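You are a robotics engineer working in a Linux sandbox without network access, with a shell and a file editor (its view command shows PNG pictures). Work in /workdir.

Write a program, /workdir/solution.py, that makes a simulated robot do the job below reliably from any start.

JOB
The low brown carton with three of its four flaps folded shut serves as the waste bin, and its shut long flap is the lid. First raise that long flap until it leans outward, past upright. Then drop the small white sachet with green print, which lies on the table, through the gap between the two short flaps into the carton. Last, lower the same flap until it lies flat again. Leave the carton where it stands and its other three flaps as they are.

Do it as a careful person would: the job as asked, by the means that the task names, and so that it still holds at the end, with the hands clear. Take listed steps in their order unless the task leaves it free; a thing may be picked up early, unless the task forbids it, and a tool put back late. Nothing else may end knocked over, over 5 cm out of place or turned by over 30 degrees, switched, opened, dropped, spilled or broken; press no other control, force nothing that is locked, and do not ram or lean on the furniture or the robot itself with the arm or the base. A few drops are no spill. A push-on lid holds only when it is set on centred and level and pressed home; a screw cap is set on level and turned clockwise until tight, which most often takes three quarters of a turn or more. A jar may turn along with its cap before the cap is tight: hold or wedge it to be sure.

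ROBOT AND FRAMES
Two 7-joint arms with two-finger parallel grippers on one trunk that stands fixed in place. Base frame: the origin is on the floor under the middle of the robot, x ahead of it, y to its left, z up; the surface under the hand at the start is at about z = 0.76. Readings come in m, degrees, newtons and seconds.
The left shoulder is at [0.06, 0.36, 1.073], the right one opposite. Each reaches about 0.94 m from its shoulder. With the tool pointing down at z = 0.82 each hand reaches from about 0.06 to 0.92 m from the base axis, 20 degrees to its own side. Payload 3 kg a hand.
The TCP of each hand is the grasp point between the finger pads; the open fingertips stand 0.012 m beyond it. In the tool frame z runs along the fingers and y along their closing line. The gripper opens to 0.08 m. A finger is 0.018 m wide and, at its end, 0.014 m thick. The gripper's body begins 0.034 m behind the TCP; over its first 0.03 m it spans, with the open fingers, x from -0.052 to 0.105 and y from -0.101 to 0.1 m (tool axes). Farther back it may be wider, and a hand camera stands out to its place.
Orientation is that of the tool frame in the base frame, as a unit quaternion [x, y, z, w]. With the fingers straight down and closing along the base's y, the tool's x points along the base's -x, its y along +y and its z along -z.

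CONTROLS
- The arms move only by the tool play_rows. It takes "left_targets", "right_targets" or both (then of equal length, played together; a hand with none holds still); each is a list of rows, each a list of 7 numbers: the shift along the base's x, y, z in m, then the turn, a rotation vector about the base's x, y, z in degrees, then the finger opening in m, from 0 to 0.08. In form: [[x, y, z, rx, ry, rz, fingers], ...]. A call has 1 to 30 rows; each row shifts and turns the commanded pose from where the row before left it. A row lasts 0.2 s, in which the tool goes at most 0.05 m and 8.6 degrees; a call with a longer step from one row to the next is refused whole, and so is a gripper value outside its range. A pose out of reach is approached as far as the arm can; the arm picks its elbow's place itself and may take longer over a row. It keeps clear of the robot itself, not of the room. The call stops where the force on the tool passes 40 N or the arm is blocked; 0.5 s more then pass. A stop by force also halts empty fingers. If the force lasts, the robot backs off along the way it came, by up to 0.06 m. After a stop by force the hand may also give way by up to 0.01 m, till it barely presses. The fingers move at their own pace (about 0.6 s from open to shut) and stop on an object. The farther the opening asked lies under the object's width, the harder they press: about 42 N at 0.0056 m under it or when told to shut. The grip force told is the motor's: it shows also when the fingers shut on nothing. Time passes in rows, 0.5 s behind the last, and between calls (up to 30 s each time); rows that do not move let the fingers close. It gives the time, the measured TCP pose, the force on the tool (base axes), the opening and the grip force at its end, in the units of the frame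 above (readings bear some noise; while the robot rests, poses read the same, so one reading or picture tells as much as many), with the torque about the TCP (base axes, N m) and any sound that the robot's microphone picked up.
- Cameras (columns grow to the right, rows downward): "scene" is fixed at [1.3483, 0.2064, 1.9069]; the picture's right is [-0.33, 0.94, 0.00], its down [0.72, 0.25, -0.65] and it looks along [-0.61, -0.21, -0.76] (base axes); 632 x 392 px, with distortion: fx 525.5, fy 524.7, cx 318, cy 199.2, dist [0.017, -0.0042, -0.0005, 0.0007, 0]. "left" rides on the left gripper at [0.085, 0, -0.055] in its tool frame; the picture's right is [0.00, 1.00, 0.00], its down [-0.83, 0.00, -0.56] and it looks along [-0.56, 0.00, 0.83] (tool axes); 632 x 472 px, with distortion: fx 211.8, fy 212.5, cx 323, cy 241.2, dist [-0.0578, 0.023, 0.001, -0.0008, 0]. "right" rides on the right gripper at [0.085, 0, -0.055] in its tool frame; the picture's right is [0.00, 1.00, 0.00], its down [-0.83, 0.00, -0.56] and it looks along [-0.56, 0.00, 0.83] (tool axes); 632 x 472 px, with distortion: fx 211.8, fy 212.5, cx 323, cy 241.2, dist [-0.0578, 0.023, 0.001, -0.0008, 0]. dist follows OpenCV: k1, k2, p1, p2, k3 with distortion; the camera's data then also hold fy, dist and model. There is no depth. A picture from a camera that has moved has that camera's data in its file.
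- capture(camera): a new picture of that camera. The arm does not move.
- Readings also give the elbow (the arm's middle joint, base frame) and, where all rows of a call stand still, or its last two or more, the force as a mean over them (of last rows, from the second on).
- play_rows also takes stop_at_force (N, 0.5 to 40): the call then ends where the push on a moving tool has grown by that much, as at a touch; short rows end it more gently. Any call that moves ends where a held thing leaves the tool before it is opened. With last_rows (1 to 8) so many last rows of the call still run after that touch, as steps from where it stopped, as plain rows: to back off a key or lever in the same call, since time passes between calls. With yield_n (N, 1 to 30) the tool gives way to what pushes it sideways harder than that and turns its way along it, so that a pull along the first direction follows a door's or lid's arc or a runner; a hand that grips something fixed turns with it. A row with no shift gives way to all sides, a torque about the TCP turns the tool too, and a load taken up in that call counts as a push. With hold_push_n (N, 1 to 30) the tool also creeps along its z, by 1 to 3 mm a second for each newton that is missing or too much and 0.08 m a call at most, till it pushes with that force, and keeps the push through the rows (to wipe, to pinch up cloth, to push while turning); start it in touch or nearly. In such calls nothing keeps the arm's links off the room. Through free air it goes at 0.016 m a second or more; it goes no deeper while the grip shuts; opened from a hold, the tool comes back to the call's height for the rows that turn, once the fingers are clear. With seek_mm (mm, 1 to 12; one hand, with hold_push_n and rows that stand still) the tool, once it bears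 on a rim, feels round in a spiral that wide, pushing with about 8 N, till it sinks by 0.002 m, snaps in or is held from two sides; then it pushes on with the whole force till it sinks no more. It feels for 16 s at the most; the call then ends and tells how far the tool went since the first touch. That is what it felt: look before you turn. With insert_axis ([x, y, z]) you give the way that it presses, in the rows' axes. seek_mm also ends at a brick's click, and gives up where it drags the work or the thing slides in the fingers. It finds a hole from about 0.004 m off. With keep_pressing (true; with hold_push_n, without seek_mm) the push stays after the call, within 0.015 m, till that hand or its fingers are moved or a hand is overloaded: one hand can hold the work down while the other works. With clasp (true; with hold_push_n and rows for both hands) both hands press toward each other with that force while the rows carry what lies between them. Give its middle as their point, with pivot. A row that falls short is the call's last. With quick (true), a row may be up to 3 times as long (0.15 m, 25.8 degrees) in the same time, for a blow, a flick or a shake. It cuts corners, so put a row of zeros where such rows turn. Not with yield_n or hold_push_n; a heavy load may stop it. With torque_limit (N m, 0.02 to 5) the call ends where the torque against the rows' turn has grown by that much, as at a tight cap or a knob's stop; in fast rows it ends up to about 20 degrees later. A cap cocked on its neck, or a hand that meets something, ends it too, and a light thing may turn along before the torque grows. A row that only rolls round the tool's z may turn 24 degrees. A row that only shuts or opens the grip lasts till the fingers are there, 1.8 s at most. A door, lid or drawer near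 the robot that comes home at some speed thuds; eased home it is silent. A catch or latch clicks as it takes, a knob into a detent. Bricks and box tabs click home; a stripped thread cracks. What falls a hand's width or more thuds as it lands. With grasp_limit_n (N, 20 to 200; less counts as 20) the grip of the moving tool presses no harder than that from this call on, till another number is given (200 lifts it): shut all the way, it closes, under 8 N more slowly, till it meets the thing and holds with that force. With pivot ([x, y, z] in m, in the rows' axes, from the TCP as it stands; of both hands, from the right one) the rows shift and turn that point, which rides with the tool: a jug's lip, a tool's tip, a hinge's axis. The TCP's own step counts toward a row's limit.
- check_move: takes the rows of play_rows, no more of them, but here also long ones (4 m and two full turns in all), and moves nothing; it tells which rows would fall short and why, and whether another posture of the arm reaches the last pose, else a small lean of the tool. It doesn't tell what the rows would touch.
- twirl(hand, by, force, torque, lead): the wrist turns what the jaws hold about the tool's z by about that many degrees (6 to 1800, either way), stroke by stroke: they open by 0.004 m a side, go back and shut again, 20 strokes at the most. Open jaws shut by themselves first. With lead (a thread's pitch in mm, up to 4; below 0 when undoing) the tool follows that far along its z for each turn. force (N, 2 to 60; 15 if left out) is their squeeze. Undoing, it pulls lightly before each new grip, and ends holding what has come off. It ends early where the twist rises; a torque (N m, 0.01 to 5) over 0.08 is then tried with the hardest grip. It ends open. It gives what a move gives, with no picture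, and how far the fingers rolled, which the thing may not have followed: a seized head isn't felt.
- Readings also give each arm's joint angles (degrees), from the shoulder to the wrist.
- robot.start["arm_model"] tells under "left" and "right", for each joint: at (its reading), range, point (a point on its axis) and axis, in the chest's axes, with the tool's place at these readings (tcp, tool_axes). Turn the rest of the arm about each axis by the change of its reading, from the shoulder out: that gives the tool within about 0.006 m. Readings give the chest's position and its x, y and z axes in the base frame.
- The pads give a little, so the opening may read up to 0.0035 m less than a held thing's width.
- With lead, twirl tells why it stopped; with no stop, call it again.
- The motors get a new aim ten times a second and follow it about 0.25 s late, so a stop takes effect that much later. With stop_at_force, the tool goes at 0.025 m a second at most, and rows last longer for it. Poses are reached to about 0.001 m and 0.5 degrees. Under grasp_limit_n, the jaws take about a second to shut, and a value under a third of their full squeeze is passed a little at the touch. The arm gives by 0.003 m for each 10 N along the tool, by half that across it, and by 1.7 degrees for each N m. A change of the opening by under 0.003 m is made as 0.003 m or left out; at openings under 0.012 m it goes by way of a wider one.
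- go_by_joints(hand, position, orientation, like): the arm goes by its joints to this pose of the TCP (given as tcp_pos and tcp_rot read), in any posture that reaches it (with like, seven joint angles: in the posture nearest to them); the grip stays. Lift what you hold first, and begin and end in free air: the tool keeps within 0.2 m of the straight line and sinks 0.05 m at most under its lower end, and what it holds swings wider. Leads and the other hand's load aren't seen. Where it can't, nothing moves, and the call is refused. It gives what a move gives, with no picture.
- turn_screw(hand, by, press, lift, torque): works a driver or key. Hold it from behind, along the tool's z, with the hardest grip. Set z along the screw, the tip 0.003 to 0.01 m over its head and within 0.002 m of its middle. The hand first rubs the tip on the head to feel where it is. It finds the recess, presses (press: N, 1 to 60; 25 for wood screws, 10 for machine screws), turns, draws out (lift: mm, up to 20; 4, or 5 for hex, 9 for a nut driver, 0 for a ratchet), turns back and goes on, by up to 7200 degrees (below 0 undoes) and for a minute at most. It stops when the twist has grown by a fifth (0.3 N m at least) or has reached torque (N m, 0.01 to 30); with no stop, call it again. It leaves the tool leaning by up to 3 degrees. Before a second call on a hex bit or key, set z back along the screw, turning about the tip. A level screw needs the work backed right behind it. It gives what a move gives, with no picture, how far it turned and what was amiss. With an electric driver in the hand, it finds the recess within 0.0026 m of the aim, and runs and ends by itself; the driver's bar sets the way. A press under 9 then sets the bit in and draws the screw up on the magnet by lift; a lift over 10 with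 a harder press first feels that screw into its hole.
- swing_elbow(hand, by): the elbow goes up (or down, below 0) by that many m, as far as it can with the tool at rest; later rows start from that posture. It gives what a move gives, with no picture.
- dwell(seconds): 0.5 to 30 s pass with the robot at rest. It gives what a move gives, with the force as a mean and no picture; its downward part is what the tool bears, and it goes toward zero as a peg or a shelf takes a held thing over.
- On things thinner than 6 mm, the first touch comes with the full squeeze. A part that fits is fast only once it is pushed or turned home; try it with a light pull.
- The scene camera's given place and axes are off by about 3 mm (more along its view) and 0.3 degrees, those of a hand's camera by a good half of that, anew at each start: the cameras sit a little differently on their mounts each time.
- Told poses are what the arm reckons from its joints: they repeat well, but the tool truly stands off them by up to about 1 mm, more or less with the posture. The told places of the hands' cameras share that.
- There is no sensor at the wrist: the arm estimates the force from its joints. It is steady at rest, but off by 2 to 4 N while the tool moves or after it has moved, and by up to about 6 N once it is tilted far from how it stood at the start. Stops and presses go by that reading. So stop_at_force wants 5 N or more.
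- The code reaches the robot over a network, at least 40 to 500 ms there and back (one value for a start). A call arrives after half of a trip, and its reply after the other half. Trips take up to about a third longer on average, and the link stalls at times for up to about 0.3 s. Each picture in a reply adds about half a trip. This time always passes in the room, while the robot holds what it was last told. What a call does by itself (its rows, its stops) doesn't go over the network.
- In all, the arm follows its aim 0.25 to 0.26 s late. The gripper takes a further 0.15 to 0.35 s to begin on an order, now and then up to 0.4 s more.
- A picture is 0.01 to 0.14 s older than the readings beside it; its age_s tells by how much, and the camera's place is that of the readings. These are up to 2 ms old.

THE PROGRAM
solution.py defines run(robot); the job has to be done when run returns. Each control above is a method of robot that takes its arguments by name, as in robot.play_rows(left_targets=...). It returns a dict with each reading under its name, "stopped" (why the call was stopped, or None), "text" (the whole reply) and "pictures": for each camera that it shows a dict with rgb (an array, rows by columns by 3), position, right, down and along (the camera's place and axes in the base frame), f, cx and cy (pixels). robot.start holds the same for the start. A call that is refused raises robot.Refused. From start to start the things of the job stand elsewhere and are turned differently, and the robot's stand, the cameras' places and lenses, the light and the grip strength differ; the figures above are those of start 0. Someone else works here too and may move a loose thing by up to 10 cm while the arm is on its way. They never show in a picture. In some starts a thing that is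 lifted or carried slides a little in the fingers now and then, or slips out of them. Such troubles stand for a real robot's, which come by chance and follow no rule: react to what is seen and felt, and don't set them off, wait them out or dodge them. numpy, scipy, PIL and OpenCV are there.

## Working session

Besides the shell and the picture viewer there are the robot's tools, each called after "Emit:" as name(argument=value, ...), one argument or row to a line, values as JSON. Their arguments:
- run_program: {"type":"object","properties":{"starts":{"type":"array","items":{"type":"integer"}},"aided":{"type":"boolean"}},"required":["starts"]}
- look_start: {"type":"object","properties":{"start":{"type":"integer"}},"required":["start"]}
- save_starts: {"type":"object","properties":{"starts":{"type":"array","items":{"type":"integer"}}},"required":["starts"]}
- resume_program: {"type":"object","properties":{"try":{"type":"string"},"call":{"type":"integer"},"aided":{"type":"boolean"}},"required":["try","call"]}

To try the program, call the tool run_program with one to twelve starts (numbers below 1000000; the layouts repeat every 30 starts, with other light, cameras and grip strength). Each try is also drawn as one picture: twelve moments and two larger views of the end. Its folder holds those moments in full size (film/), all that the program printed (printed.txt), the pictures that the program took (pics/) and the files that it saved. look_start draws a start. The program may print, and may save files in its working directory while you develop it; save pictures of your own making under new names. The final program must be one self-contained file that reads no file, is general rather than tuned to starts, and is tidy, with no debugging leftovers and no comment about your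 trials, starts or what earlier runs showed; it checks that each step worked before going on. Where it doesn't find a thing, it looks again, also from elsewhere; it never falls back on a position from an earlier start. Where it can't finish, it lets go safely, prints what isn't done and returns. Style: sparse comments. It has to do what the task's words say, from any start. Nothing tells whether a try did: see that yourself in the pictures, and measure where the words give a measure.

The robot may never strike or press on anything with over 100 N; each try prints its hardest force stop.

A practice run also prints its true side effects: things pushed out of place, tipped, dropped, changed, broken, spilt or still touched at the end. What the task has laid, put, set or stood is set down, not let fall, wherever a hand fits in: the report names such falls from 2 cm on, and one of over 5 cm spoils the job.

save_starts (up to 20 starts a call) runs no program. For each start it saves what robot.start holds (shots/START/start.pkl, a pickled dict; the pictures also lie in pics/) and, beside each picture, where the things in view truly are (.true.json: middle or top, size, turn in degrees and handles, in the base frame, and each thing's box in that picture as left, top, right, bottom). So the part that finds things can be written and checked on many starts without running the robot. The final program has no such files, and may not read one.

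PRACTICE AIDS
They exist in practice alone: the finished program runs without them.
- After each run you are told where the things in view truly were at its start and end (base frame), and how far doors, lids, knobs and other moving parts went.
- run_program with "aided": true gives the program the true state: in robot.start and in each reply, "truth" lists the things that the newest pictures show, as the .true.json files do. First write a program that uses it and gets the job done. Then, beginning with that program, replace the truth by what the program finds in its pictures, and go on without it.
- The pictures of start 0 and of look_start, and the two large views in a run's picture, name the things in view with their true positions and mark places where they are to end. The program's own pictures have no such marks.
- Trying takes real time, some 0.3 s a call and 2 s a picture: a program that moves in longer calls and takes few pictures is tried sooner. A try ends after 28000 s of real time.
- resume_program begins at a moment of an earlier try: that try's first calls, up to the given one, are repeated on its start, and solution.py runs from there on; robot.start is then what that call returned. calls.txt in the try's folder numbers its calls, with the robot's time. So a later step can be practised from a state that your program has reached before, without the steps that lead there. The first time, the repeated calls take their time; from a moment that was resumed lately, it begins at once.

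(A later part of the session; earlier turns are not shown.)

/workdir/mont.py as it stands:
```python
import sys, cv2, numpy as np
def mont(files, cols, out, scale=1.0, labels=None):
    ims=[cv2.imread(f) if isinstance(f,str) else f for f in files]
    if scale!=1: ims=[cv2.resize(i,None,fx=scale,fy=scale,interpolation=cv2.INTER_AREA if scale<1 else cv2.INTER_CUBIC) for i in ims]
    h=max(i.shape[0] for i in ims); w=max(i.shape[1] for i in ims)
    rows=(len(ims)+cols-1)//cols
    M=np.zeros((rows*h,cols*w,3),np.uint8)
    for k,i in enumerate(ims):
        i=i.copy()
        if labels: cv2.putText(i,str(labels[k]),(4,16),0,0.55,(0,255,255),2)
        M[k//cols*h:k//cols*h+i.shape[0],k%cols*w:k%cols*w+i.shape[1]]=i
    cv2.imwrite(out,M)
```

Emit:
run_program(
  starts=[0],
  aided=true,
)

```text
start 0: the program ran to its end; ended at 103 s after 56 calls; force stops 0; side effects: none; picture: runs/005_start0/film.png
truly, at the start (base frame, m): small stock carton back flap middle [0.669, -0.065, 0.912], turned to -90.0 degrees (shut -90.0, open 60.0); fennel sachet middle [0.801, 0.142, 0.763]; small stock carton middle [0.6, -0.072, 0.833], turned -84.0 degrees; small stock carton right flap middle [0.612, -0.19, 0.907], turned to -90.0 degrees (shut -90.0, open 60.0); small stock carton front flap middle [0.405, -0.092, 0.946], turned to 60.0 degrees (shut -90.0, open 60.0); small stock carton left flap middle [0.588, 0.046, 0.907], turned to -90.0 degrees (shut -90.0, open 60.0)
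truly, at the end (base frame, m): small stock carton back flap middle [0.669, -0.065, 0.912], turned to -90.0 degrees (shut -90.0, open 60.0); small stock carton middle [0.6, -0.072, 0.833], turned -84.0 degrees; small stock carton right flap middle [0.612, -0.19, 0.907], turned to -90.0 degrees (shut -90.0, open 60.0); small stock carton front flap middle [0.405, -0.092, 0.946], turned to 60.0 degrees (shut -90.0, open 60.0); small stock carton left flap middle [0.588, 0.046, 0.907], turned to -90.0 degrees (shut -90.0, open 60.0); thin parcel tape roll middle [0.55, 0.25, 0.778], turned -90.0 degrees; narrow foam corner middle [0.814, -0.457, 0.822], turned 146.0 degrees
truly, parts that move: small stock carton back flap turns from -90 (shut) to 60 (open) degrees: -90 at the start, -90 to 31.2 on the way, -90 at the end; small stock carton right flap turns from -90 (shut) to 60 (open) degrees: -90 at the start, -90 to -90 on the way, -90 at the end; small stock carton front flap turns from -90 (shut) to 60 (open) degrees: 60 at the start, 60 to 60 on the way, 60 at the end; small stock carton left flap turns from -90 (shut) to 60 (open) degrees: -90 at the start, -90 to -90 on the way, -90 at the end
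2 [0.6, -0.072, 0.833] -84.0 {'name': 'fennel sachet', 'centre': [0.592, -0.083, 0.771], 'corners': [[0.618, -0.058, 0.772], [0.577, -0.05, 0.767], [0.566, -0.108, 0.77], [0.61, -0.115, 0.771]], 'top_z': 0.776}
right t 87.2 pos [ 0.5963 -0.1726  0.938 ] err [ 1.5  0.5 -1.1] 0.4 F [0.2, 0.0, 0.1] open 0.0801 stop None [] J [-20.8, 19.3, 41.6, 119.0, -15.7, 50.9, -65.8]
   lid -85.2 [0.6, -0.072, 0.833] -84.0 {'name': 'fennel sachet', 'centre': [0.592, -0.083, 0.771], 'corners': [[0.618, -0.058, 0.772], [0.577, -0.05, 0.767], [0.566, -0.108, 0.77], [0.61, -0.115, 0.771]], 'top_z': 0.776}
right t 89.5 pos [ 0.5955 -0.1728  0.9301] err [1.1 0.3 9.7] 0.7 F [0.2, -1.3, 2.3] open 0.0801 stop stopped in row 7 (right hand): the force on the tool changed by as much as was asked; the commanded pose now lies on the row's line, as far along as the tool got [] J [-20.4, 20.5, 41.1, 118.8, -16.0, 50.9, -65.7]
   lid -90.0 [0.6, -0.072, 0.833] -84.0 {'name': 'fennel sachet', 'centre': [0.592, -0.083, 0.771], 'corners': [[0.618, -0.058, 0.772], [0.577, -0.05, 0.767], [0.566, -0.108, 0.77], [0.61, -0.115, 0.771]], 'top_z': 0.776}
clock: 89.5
left_tcp_pos: [0.464, 0.2664, 1.1505]
left_tcp_rot: [0.669, 0.743, 0.0, 0.0]
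left_contact_force: [1.6, -1.6, -0.4]
left_moment: [-0.03, 0.18, -0.03]
left_opening: 0.0801
left_grip_force: 0.1
left_joint angles: [24.8, -26.4, -10.0, 133.3, -4.7, 72.8, -66.8]
left_elbow: [0.004, 0.4022, 1.3922]
right_tcp_pos: [0.5955, -0.1728, 0.9301]
right_tcp_rot: [0.741, -0.67, -0.025, 0.029]
right_contact_force: [0.2, -1.3, 2.3]
right_moment: [0.12, -0.19, -0.03]
right_opening: 0.0801
right_grip_force: 0.1
right_joint angles: [-20.4, 20.5, 41.1, 118.8, -16.0, 50.9, -65.7]
right_elbow: [0.2369, -0.368, 1.3469]
right joints allow a turn about the tool's z of: [190.0, -170.0]
chest position: [0.0, 0.0001, 1.0729]
chest axes: [[1.0, 0.0, 0.0], [0.0, 1.0, 0.0], [0.0, 0.0, 1.0]]
stopped in row 7 (right hand): the force on the tool changed by as much as was asked; the commanded pose now lies on the row's line, as far along as the tool got
right t 92.0 pos [ 0.5948 -0.1728  1.0801] err [-0.7  0.   0. ] 0.1 F [-0.5, -1.3, -1.4] open 0.0801 stop None [] J [-23.6, 7.4, 44.4, 109.4, -4.3, 69.7, -73.3]
   lid -90.0 [0.6, -0.072, 0.833] -84.0 {'name': 'fennel sachet', 'centre': [0.592, -0.083, 0.771], 'corners': [[0.618, -0.058, 0.772], [0.577, -0.05, 0.767], [0.566, -0.108, 0.77], [0.61, -0.115, 0.771]], 'top_z': 0.776}
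   lid -90.0 [0.6, -0.072, 0.833] -84.0 None
```

```bash
cd /workdir; sed -e "s/'corners.*//; s/{'name': 'fennel sachet',//; s/stop None \[\]//; s/; the commanded.*got//" runs/005_start0/printed.txt | head -58 | cut -c1-700 | tail -52; ls runs/005_start0; python3 -c "
from mont import *
import glob
f=sorted(glob.glob('runs/005_start0/pics/*left.png')); print(len(f))
mont(f[1:13],3,'v/a.png',1,[x[-12:] for x in f[1:13]])
"
```

```text
{'stopped': None, 'text': 'left hand would fall short: row 1 (row 1: the arm is stretched; short by 0.124 m and 0.0 degrees; no clear posture reaches the last pose from here)', 'left hand would fall short': 'row 1 (row 1: the arm is stretched; short by 0.124 m and 0.0 degrees; no clear posture reaches the last pose from here)', 'truth': [{'name': 'small stock carton back flap', 'centre': [0.669, -0.065, 0.912], 'handles': [[0.607, -0.071, 0.912]], 'moves': 'turns', 'axis': [-0.1, 0.99, 0.0], 'pivot': [0.736, -0.058, 0.912], 'now': -90.0, 'shut_open': [-90.0, 60.0]},  'centre': [0.801, 0.142, 0.763], 
{'stopped': None, 'text': 'every row is in reach', 'every row is in reach': '', 'truth': [{'name': 'small stock carton back flap', 'centre': [0.669, -0.065, 0.912], 'handles': [[0.607, -0.071, 0.912]], 'moves': 'turns', 'axis': [-0.1, 0.99, 0.0], 'pivot': [0.736, -0.058, 0.912], 'now': -90.0, 'shut_open': [-90.0, 60.0]},  'centre': [0.801, 0.142, 0.763], 
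left t 23.6 pos [0.8014 0.1421 0.9616] err [ 0.4  0.1 -1.4] 0.2 F [1.6, -0.6, -1.7] open 0.0801  J [19.1, 49.9, -4.7, 58.9, 3.7, 71.4, -170.3]
   lid -90.0 [0.6, -0.072, 0.833] -84.0  'centre': [0.801, 0.142, 0.763], 
left t 25.8 pos [0.8009 0.142  0.8244] err [-0.1  0.   1.4] 0.2 F [1.6, -1.0, -0.9] open 0.0801  J [18.2, 59.5, -2.8, 62.2, 2.8, 58.3, -169.9]
   lid -90.0 [0.6, -0.072, 0.833] -84.0  'centre': [0.801, 0.142, 0.763], 
left t 27.7 pos [0.8013 0.1419 0.7781] err [ 0.3 -0.1  0.1] 0.2 F [0.3, -0.7, -0.9] open 0.0801  J [18.9, 64.8, -4.2, 59.6, 4.6, 55.6, -170.6]
left t 29.6 pos [0.8011 0.1412 0.7721] err [ 0.1 -0.8  5.1] 0.2 F [0.7, -0.1, -1.7] open 0.0801 stop stopped in row 6 (left hand): the force on the tool changed by as much as was asked [] J [18.8, 65.5, -4.0, 59.2, 4.4, 55.4, -170.5]
left t 30.6 pos [0.801  0.1418 0.7742] err [-0.1  0.6  0.1] 0.4 F [1.6, -1.3, -2.5] open 0.0801  J [18.9, 65.2, -4.1, 59.4, 4.4, 55.4, -170.0]
0.0095 19.2
   lid -90.0 [0.6, -0.072, 0.833] -84.0  'centre': [0.801, 0.14, 0.773], 
left t 37.7 pos [0.8011 0.1415 0.8133] err [ 0.1 -0.5  0.3] 0.3 F [2.7, -2.0, -1.8] open 0.0095  J [18.8, 60.7, -3.8, 61.6, 3.8, 57.7, -169.8]
   lid -90.0 [0.6, -0.072, 0.833] -84.0  'centre': [0.801, 0.14, 0.812], 
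left t 39.9 pos [0.7809 0.2713 0.8136] err [-0.1 -0.7  0.6] 0.7 F [1.2, -1.5, -1.1] open 0.0092  J [10.4, 50.4, -4.4, 80.7, 5.1, 49.4, -181.1]
   lid -90.0 [0.6, -0.072, 0.833] -84.0  'centre': [0.781, 0.27, 0.812], 
right t 42.6 pos [ 0.5831 -0.0739  1.0648] err [ 0.1 -0.1 -0.1] 0.1 F [-0.3, -1.0, 0.1] open 0.0801  J [-1.8, -1.8, 28.6, 132.8, -50.2, 16.5, -24.2]
   lid -90.0 [0.6, -0.072, 0.833] -84.0  'centre': [0.781, 0.27, 0.812], 
right t 46.7 pos [ 0.6425 -0.0675  0.9175] err [-0.2  0.   0.6] 0.1 F [-1.4, 1.8, 0.0] open 0.0801  J [1.0, 25.3, 23.7, 117.2, -93.1, 18.2, 9.6]
   lid -90.0 [0.6, -0.072, 0.833] -84.0  'centre': [0.781, 0.27, 0.812], 
right t 52.9 pos [ 0.816  -0.0493  1.0449] err [ 0.6  0.1 -0.7] 0.1 F [-1.8, 0.6, 1.0] open 0.0801  J [-0.4, 39.8, 30.2, 82.1, -55.3, 31.7, -38.3]
   lid 31.2 [0.6, -0.072, 0.833] -84.0  'centre': [0.782, 0.27, 0.812], 
right t 55.1 pos [ 0.7292 -0.0584  1.1146] err [-0.2 -0.   0.3] 0.1 F [-1.4, 1.1, -1.0] open 0.0801  J [-8.5, 20.3, 36.9, 101.8, -49.0, 30.4, -37.1]
   lid 31.2 [0.6, -0.072, 0.833] -84.0  'centre': [0.782, 0.27, 0.813], 
right t 58.3 pos [ 0.4497 -0.4005  1.2   ] err [-0.3 -0.5  0. ] 0.5 F [0.5, 0.1, -0.4] open 0.0801  J [-26.8, -32.0, 16.1, 129.7, 8.9, 81.2, -104.5]
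   lid 31.2 [0.6, -0.072, 0.833] -84.0  'centre': [0.782, 0.27, 0.812], 
left t 63.9 pos [ 0.6002 -0.0715  1.0806] err [0.2 0.5 0.6] 0.4 F [1.3, -0.1, -0.8] open 0.0084  J [36.8, 25.9, 2.5, 81.2, -1.5, 72.8, -44.6]
   lid 31.2 [0.6, -0.072, 0.833] -84.0  'centre': [0.6, -0.072, 1.079], 
left t 66.7 pos [ 0.6002 -0.0732  0.899 ] err [ 0.2 -1.2 -1. ] 0.2 F [1.3, 0.5, -1.9] open 0.0084  J [36.0, 36.1, 3.3, 92.2, -2.5, 51.9, -43.8]
   lid 31.2 [0.6, -0.072, 0.833] -84.0  'centre': [0.6, -0.074, 0.898], 
.0801
right_grip_force: 0.1
right_joint angles: [-26.7, -31.9, 16.1, 129.5, 8.7, 81.4, -104.3]
right_elbow: [-0.0191, -0.2951, 1.3829]
left joints allow a turn about the tool's z of: [190.0, -190.0]
chest position: [0.0, 0.0001, 1.0729]
chest axes: [[1.0, 0.0, 0.0], [0.0, 1.0, 0.0], [0.0, 0.0, 1.0]]
   lid 31.2 [0.6, -0.072, 0.833] -84.0  'centre': [0.592, -0.083, 0.771], 
left t 71.0 pos [ 0.6071 -0.142   1.0497] err [-0.2 -0.4 -0.3] 0.2 F [0.7, 0.8, -0.4] open 0.0801  J [39.4, 39.0, 4.9, 64.7, -3.2, 76.7, -40.0]
   lid 31.2 [0.6, -0.072, 0.833] -84.0  'centre': [0.592, -0.083, 0.771], 
left t 74.2 pos [0.4637 0.2665 1.1504] err [-0.3  0.9  0.4] 0.2 F [2.5, -0.8, -2.5] open 0.0801  J [24.8, -26.6, -10.1, 133.5, -4.6, 72.7, -67.0]
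   lid 31.2 [0.6, -0.072, 0.833] -84.0  'centre': [0.592, -0.083, 0.771], 
right t 78.1 pos [ 0.7932 -0.1526  1.0702] err [ 0.1 -0.3  1.2] 0.4 F [-0.7, 0.3, 1.0] open 0.0801  J [-10.9, 31.0, 33.8, 88.4, -31.3, 43.5, -61.7]
   lid 31.2 [0.6, -0.072, 0.833] -84.0  'centre': [0.592, -0.083, 0.771], 
right t 80.3 pos [ 0.7991 -0.1513  1.0043] err [-1.   0.2  0.3] 0.3 F [-0.4, 0.2, -0.1] open 0.0801  J [-9.2, 35.9, 30.8, 90.1, -34.7, 37.0, -59.3]
   lid 31.2 [0.6, -0.072, 0.833] -84.0  'centre': [0.592, -0.083, 0.771], 
right t 87.2 pos [ 0.5963 -0.1726  0.938 ] err [ 1.5  0.5 -1.1] 0.4 F [0.2, 0.0, 0.1] open 0.0801  J [-20.8, 19.3, 41.6, 119.0, -15.7, 50.9, -65.8]
   lid -85.2 [0.6, -0.072, 0.833] -84.0  'centre': [0.592, -0.083, 0.771], 
right t 89.5 pos [ 0.5955 -0.1728  0.9301] err [1.1 0.3 9.7] 0.7 F [0.2, -1.3, 2.3] open 0.0801 stop stopped in row 7 (right hand): the force on the tool changed by as much as was asked [] J [-20.4, 20.5, 41.1, 118.8, -16.0, 50.9, -65.7]
   lid -90.0 [0.6, -0.072, 0.833] -84.0  'centre': [0.592, -0.083, 0.771], 
clock: 89.5
left_tcp_pos: [0.464, 0.2664, 1.1505]
left_tcp_rot: [0.669, 0.743, 0.0, 0.0]
calls.txt
film
film.png
hand.pkl
pics
printed.txt
solution.py
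14
```

View /workdir/v/a.png

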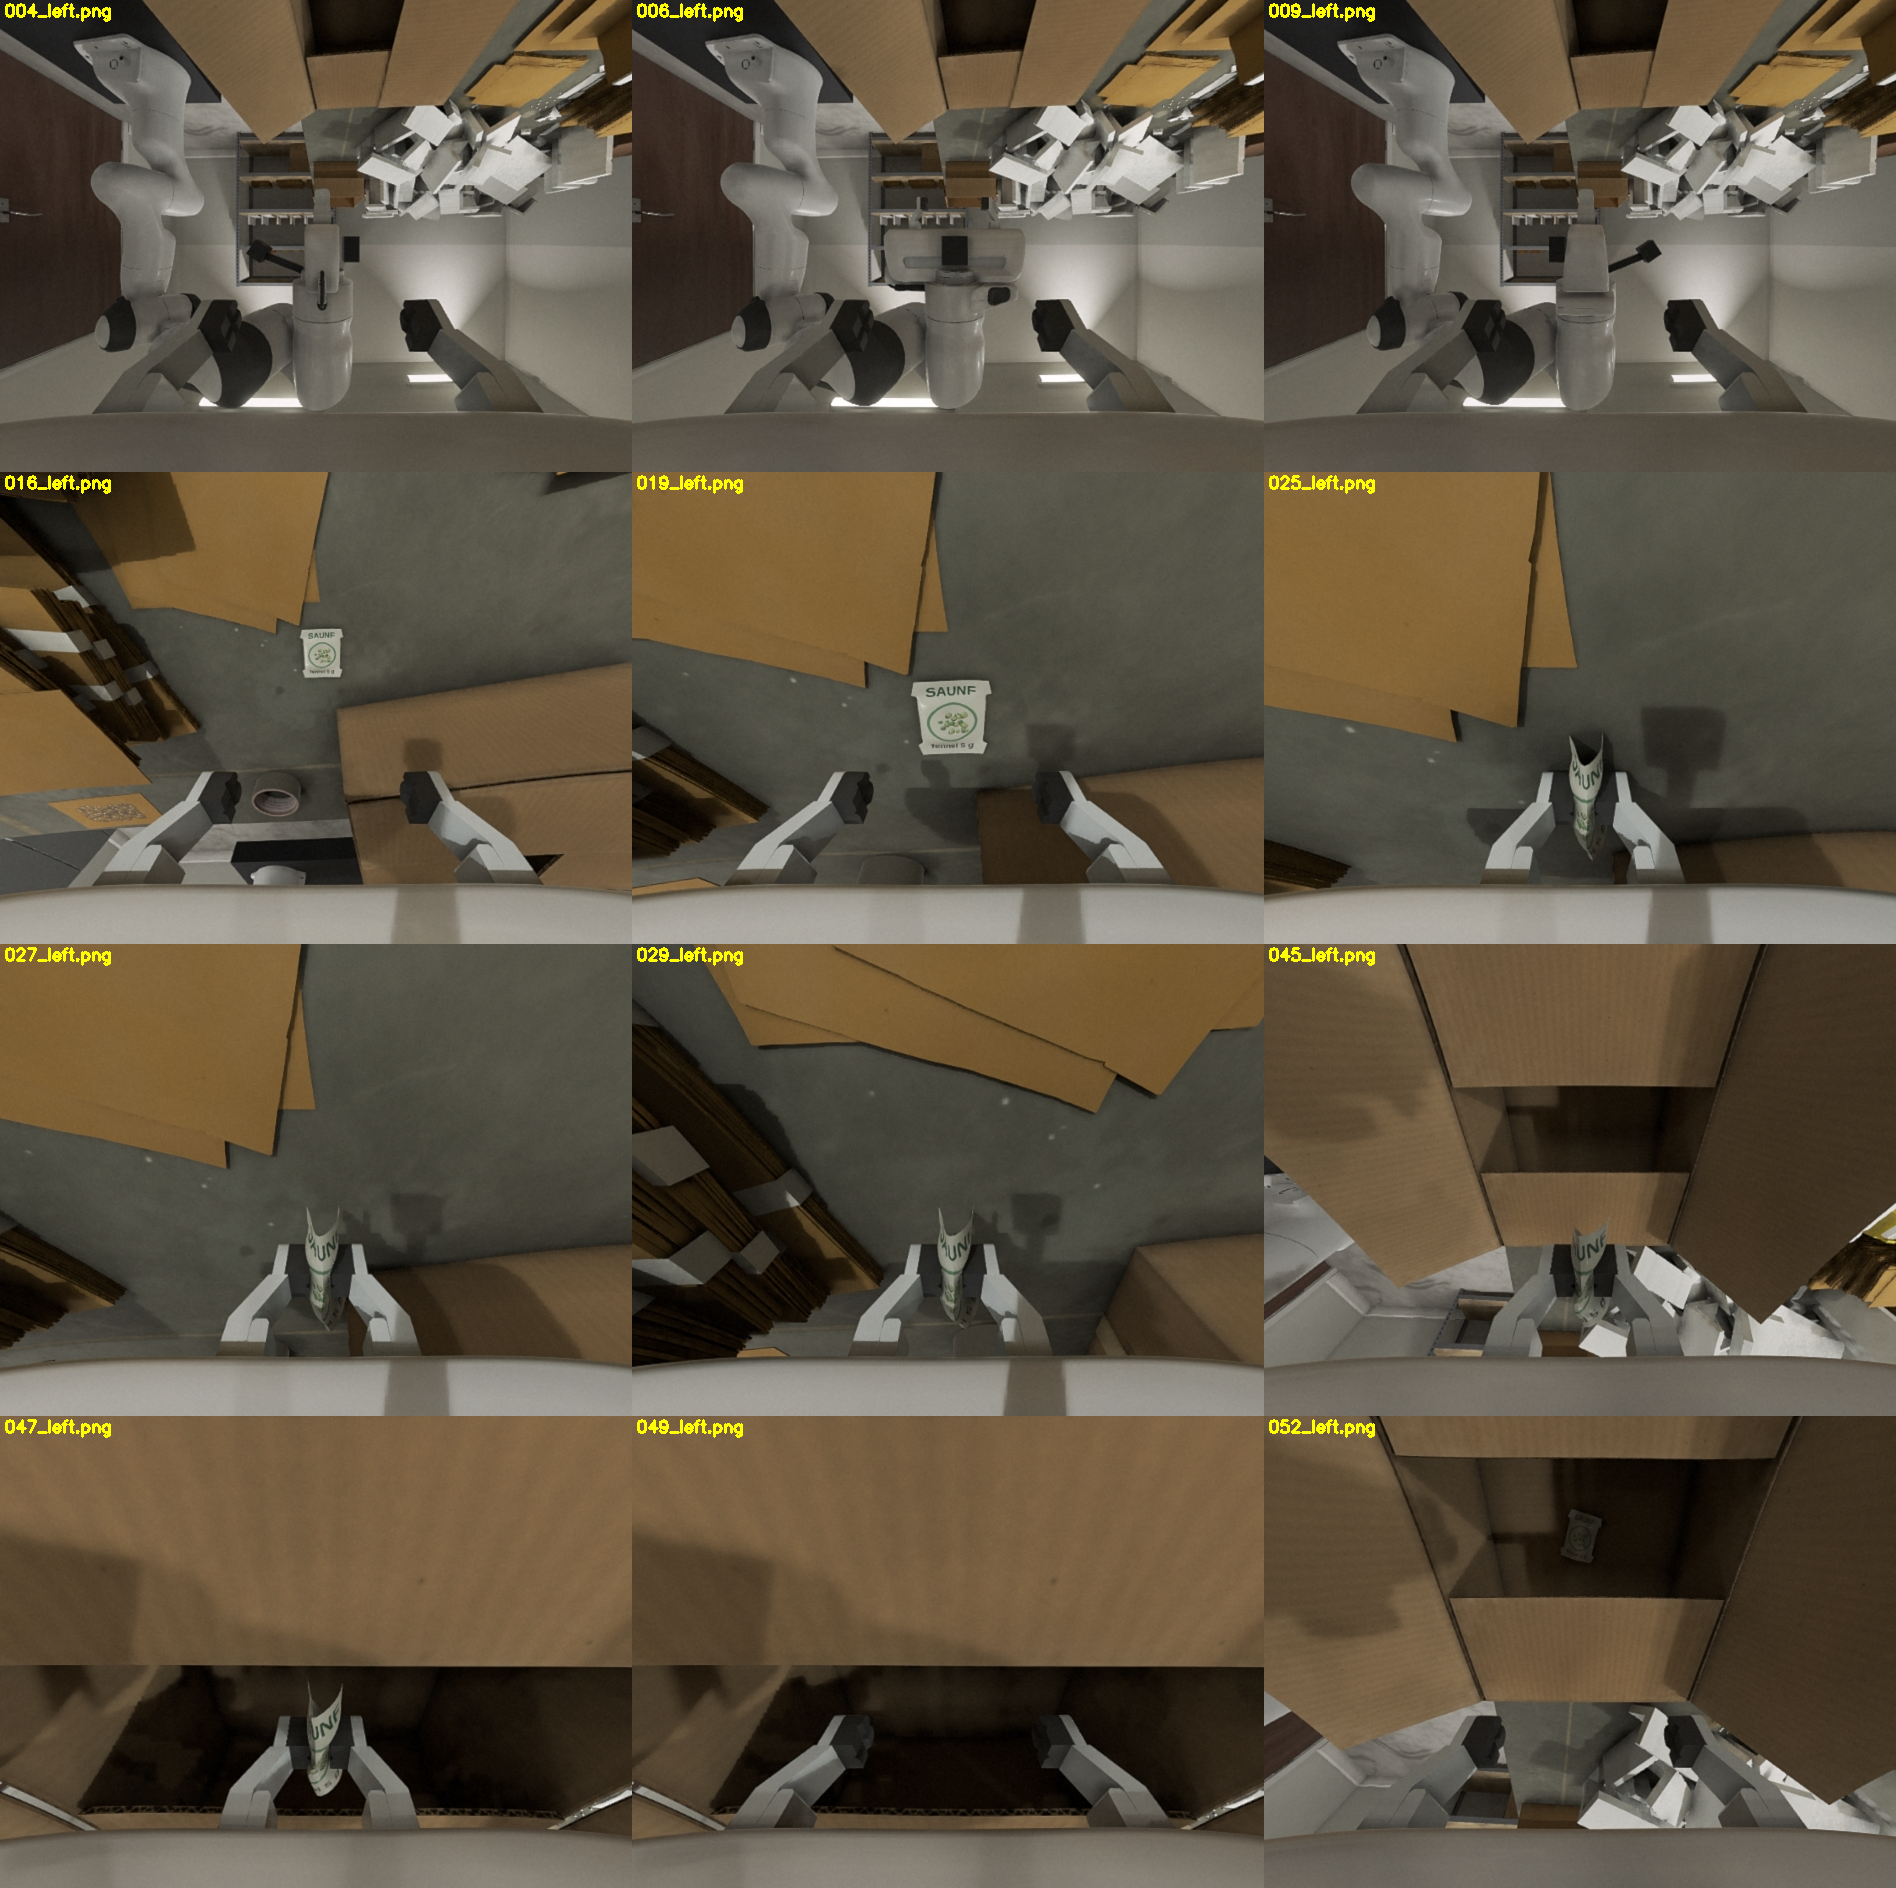

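```bash
cd /workdir; cat > dev/hm.py <<'E'
import pickle, numpy as np, cv2, sys
sys.path.insert(0,'.')
from mont import mont
from scipy.spatial.transform import Rotation as Rot
log=pickle.load(open('runs/005_start0/hand.pkl','rb'))
def proj(p,P):
    d=P-p['position']; z=d@p['along']; x=d@p['right']/z; y=d@p['down']/z
    k1,k2,p1,p2,k3=p['dist']; r=x*x+y*y; f=1+k1*r+k2*r*r
    return np.stack([p['cx']+p['f']*(x*f+2*p1*x*y+p2*(r+2*x*x)),p['cy']+p['fy']*(y*f+p1*(r+2*y*y)+2*p2*x*y)],-1)
out=[]
for r,ax in zip(log,[0,1,0]):
    print(r.keys() if ax==1 else '')
    p=r['pictures']['left']; T=np.array(r['right_tcp_pos']); R=Rot.from_quat(r['right_tcp_rot']).as_matrix()
    s=0.0005
    a,z=np.meshgrid(np.arange(-0.14,0.14,s),np.arange(-0.28,0.03,s))
    P=T+a[...,None]*R[:,ax]+z[...,None]*R[:,2]
    uv=proj(p,P).astype(np.float32)
    im=cv2.remap(p['rgb'][...,::-1],uv[...,0],uv[...,1],cv2.INTER_CUBIC)
    im=(255*(im/255.)**0.6).astype(np.uint8)
    for v in np.arange(-0.14,0.14,0.02):
        c=int((v+0.14)/s); cv2.line(im,(c,0),(c,999),(0,255,255) if abs(v)<1e-6 else (0,120,0),1); cv2.putText(im,'%d'%round(v*100),(c+2,12),0,0.4,(0,0,255),1)
    for v in np.arange(-0.28,0.03,0.02):
        c=int((v+0.28)/s); cv2.line(im,(0,c),(999,c),(0,255,255) if abs(v)<1e-6 else (0,120,0),1); cv2.putText(im,'%d'%round(v*100),(2,c-2),0,0.4,(0,0,255),1)
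    out.append(im)
mont(out,3,'v/a.png')
E
python3 dev/hm.py
```

```text
Traceback (most recent call last):
  File "/workdir/dev/hm.py", line 13, in <module>
    p=r['pictures']['left']; T=np.array(r['right_tcp_pos']); R=Rot.from_quat(r['right_tcp_rot']).as_matrix()
                                        ~^^^^^^^^^^^^^^^^^
KeyError: 'right_tcp_pos'
```

View /workdir/v/a.png

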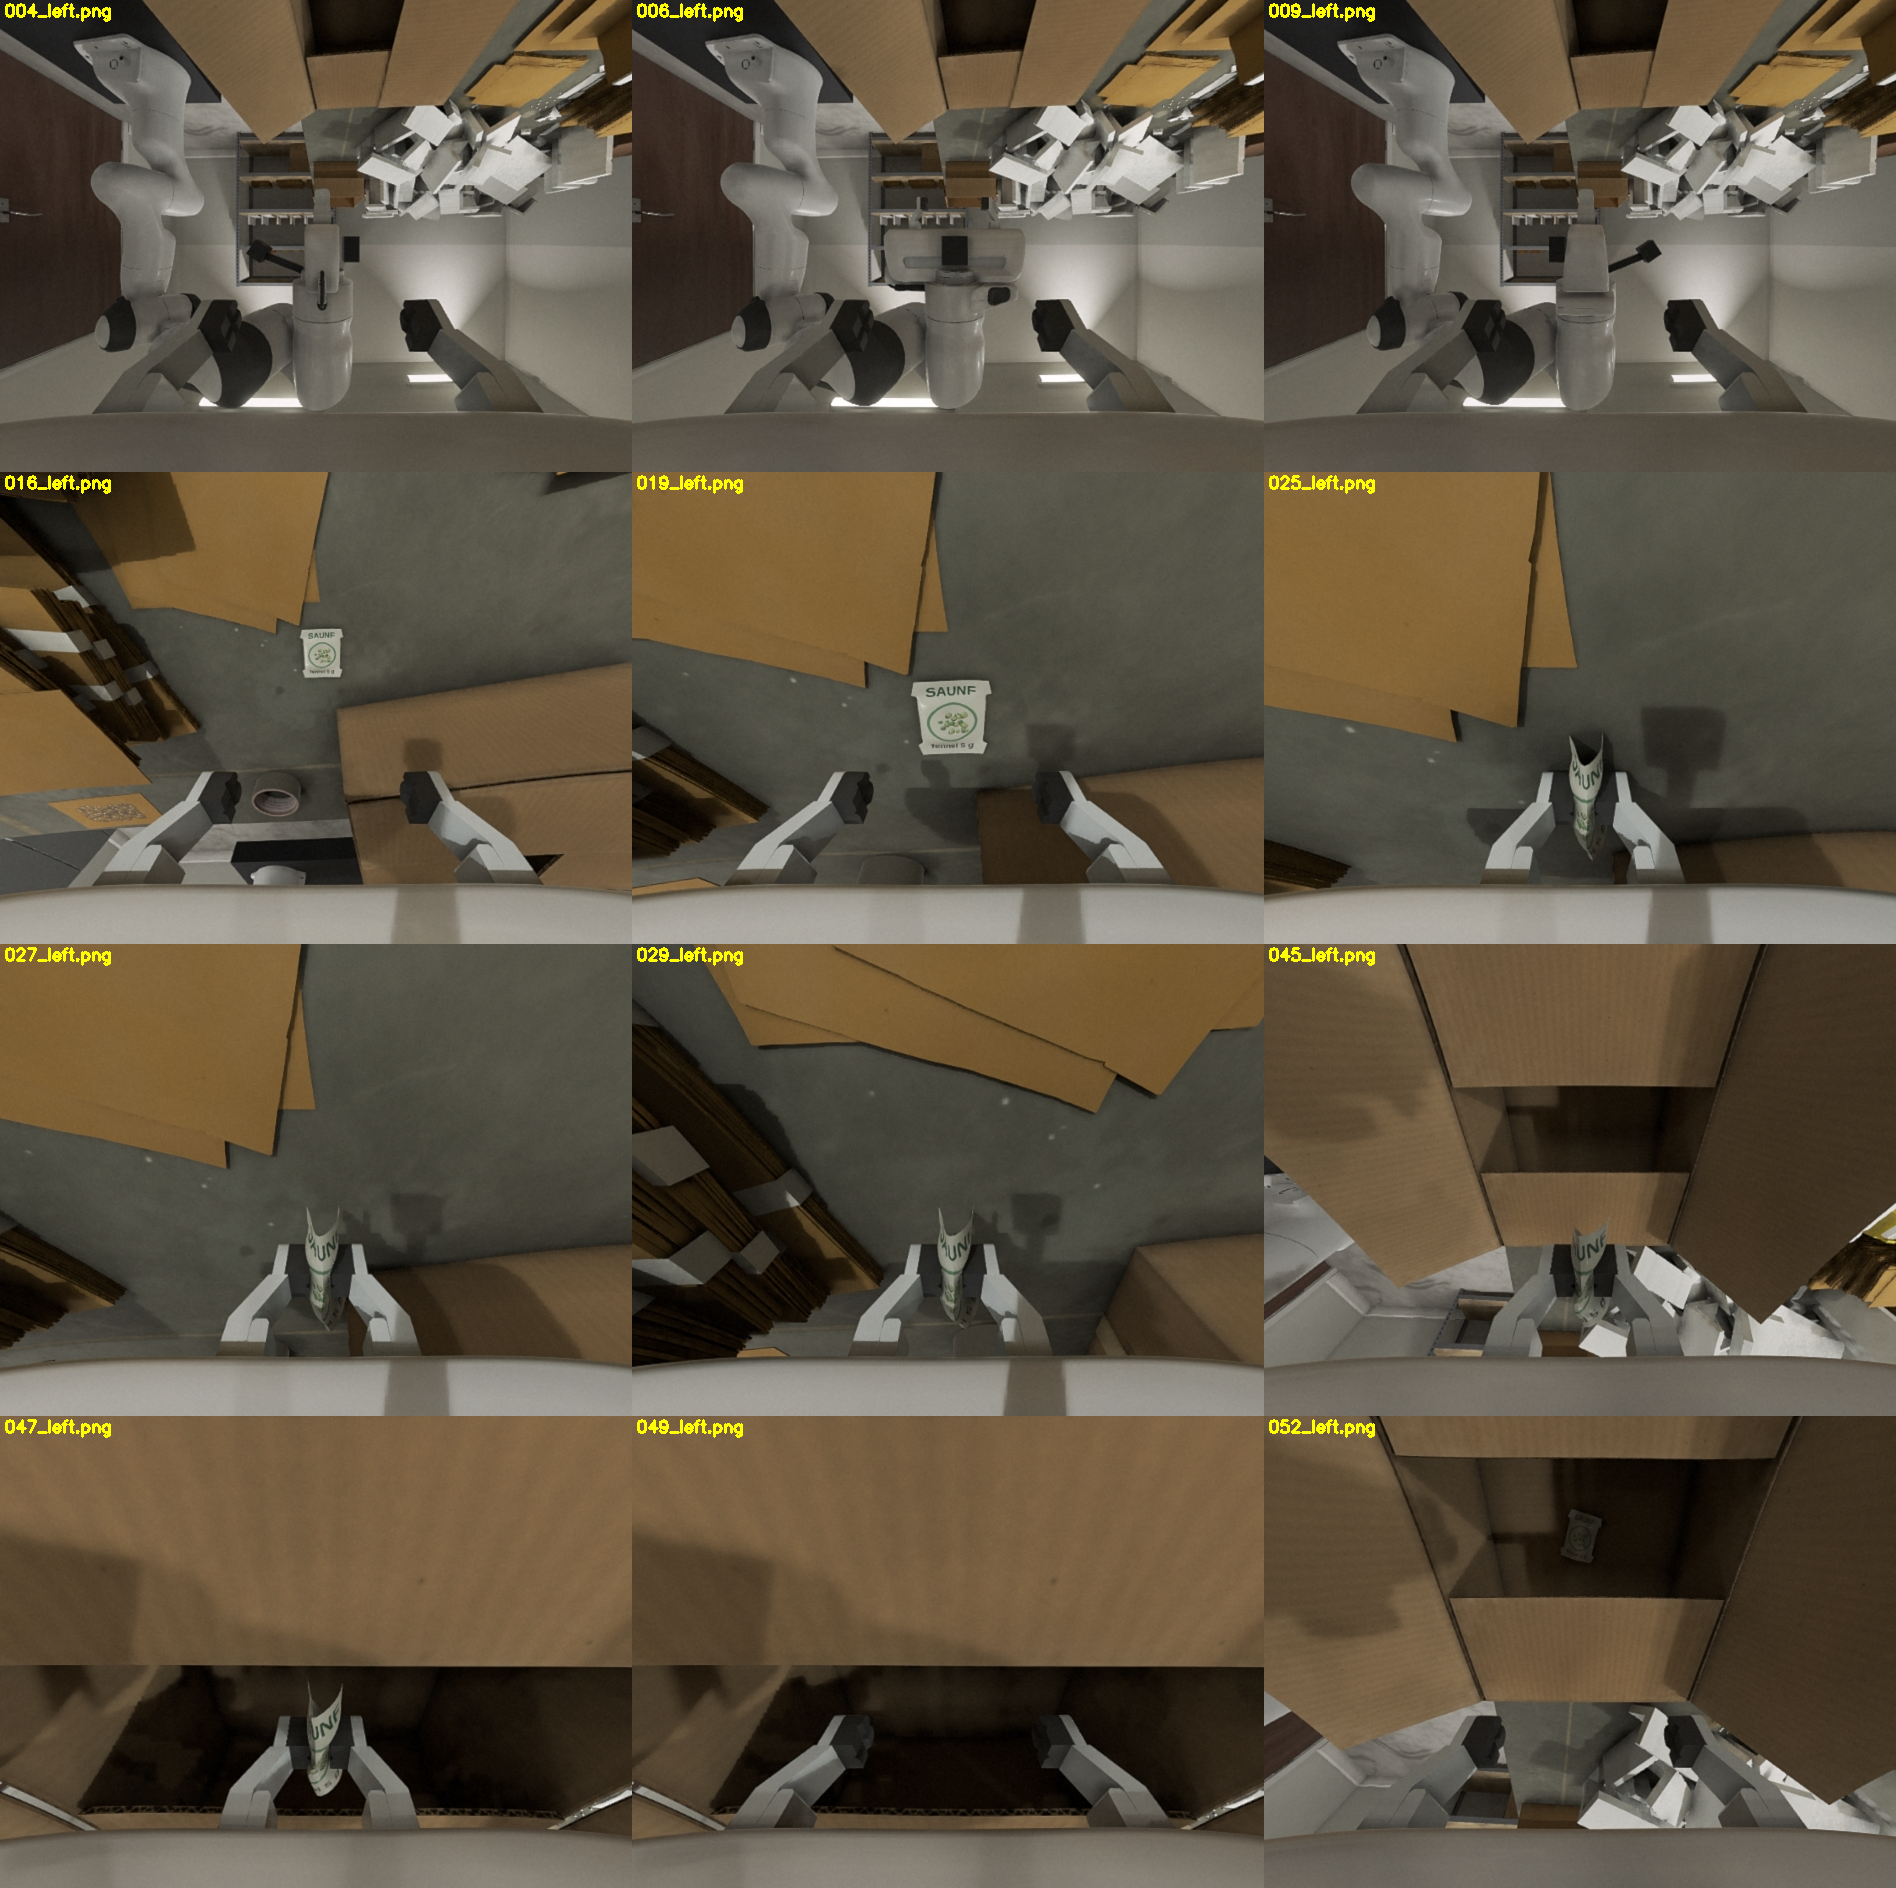

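```bash
cd /workdir; sed -i "s/for r,ax in zip(log,\[0,1,0\]):/for r,ax,an in zip(log,[0,1,0],[0,90,180]):/; s/T=np.array(r\['right_tcp_pos'\]); R=.*/T=np.array([0.5,-0.12,1.15]); R=(Rot.from_euler('z',an,degrees=True)*Rot.from_quat([0,1,0,0])).as_matrix()/" dev/hm.py; python3 dev/hm.py && cp v/a.png v/hand.png
```

```text
dict_keys(['stopped', 'text', 'taken', 'truth', 'pictures'])
```

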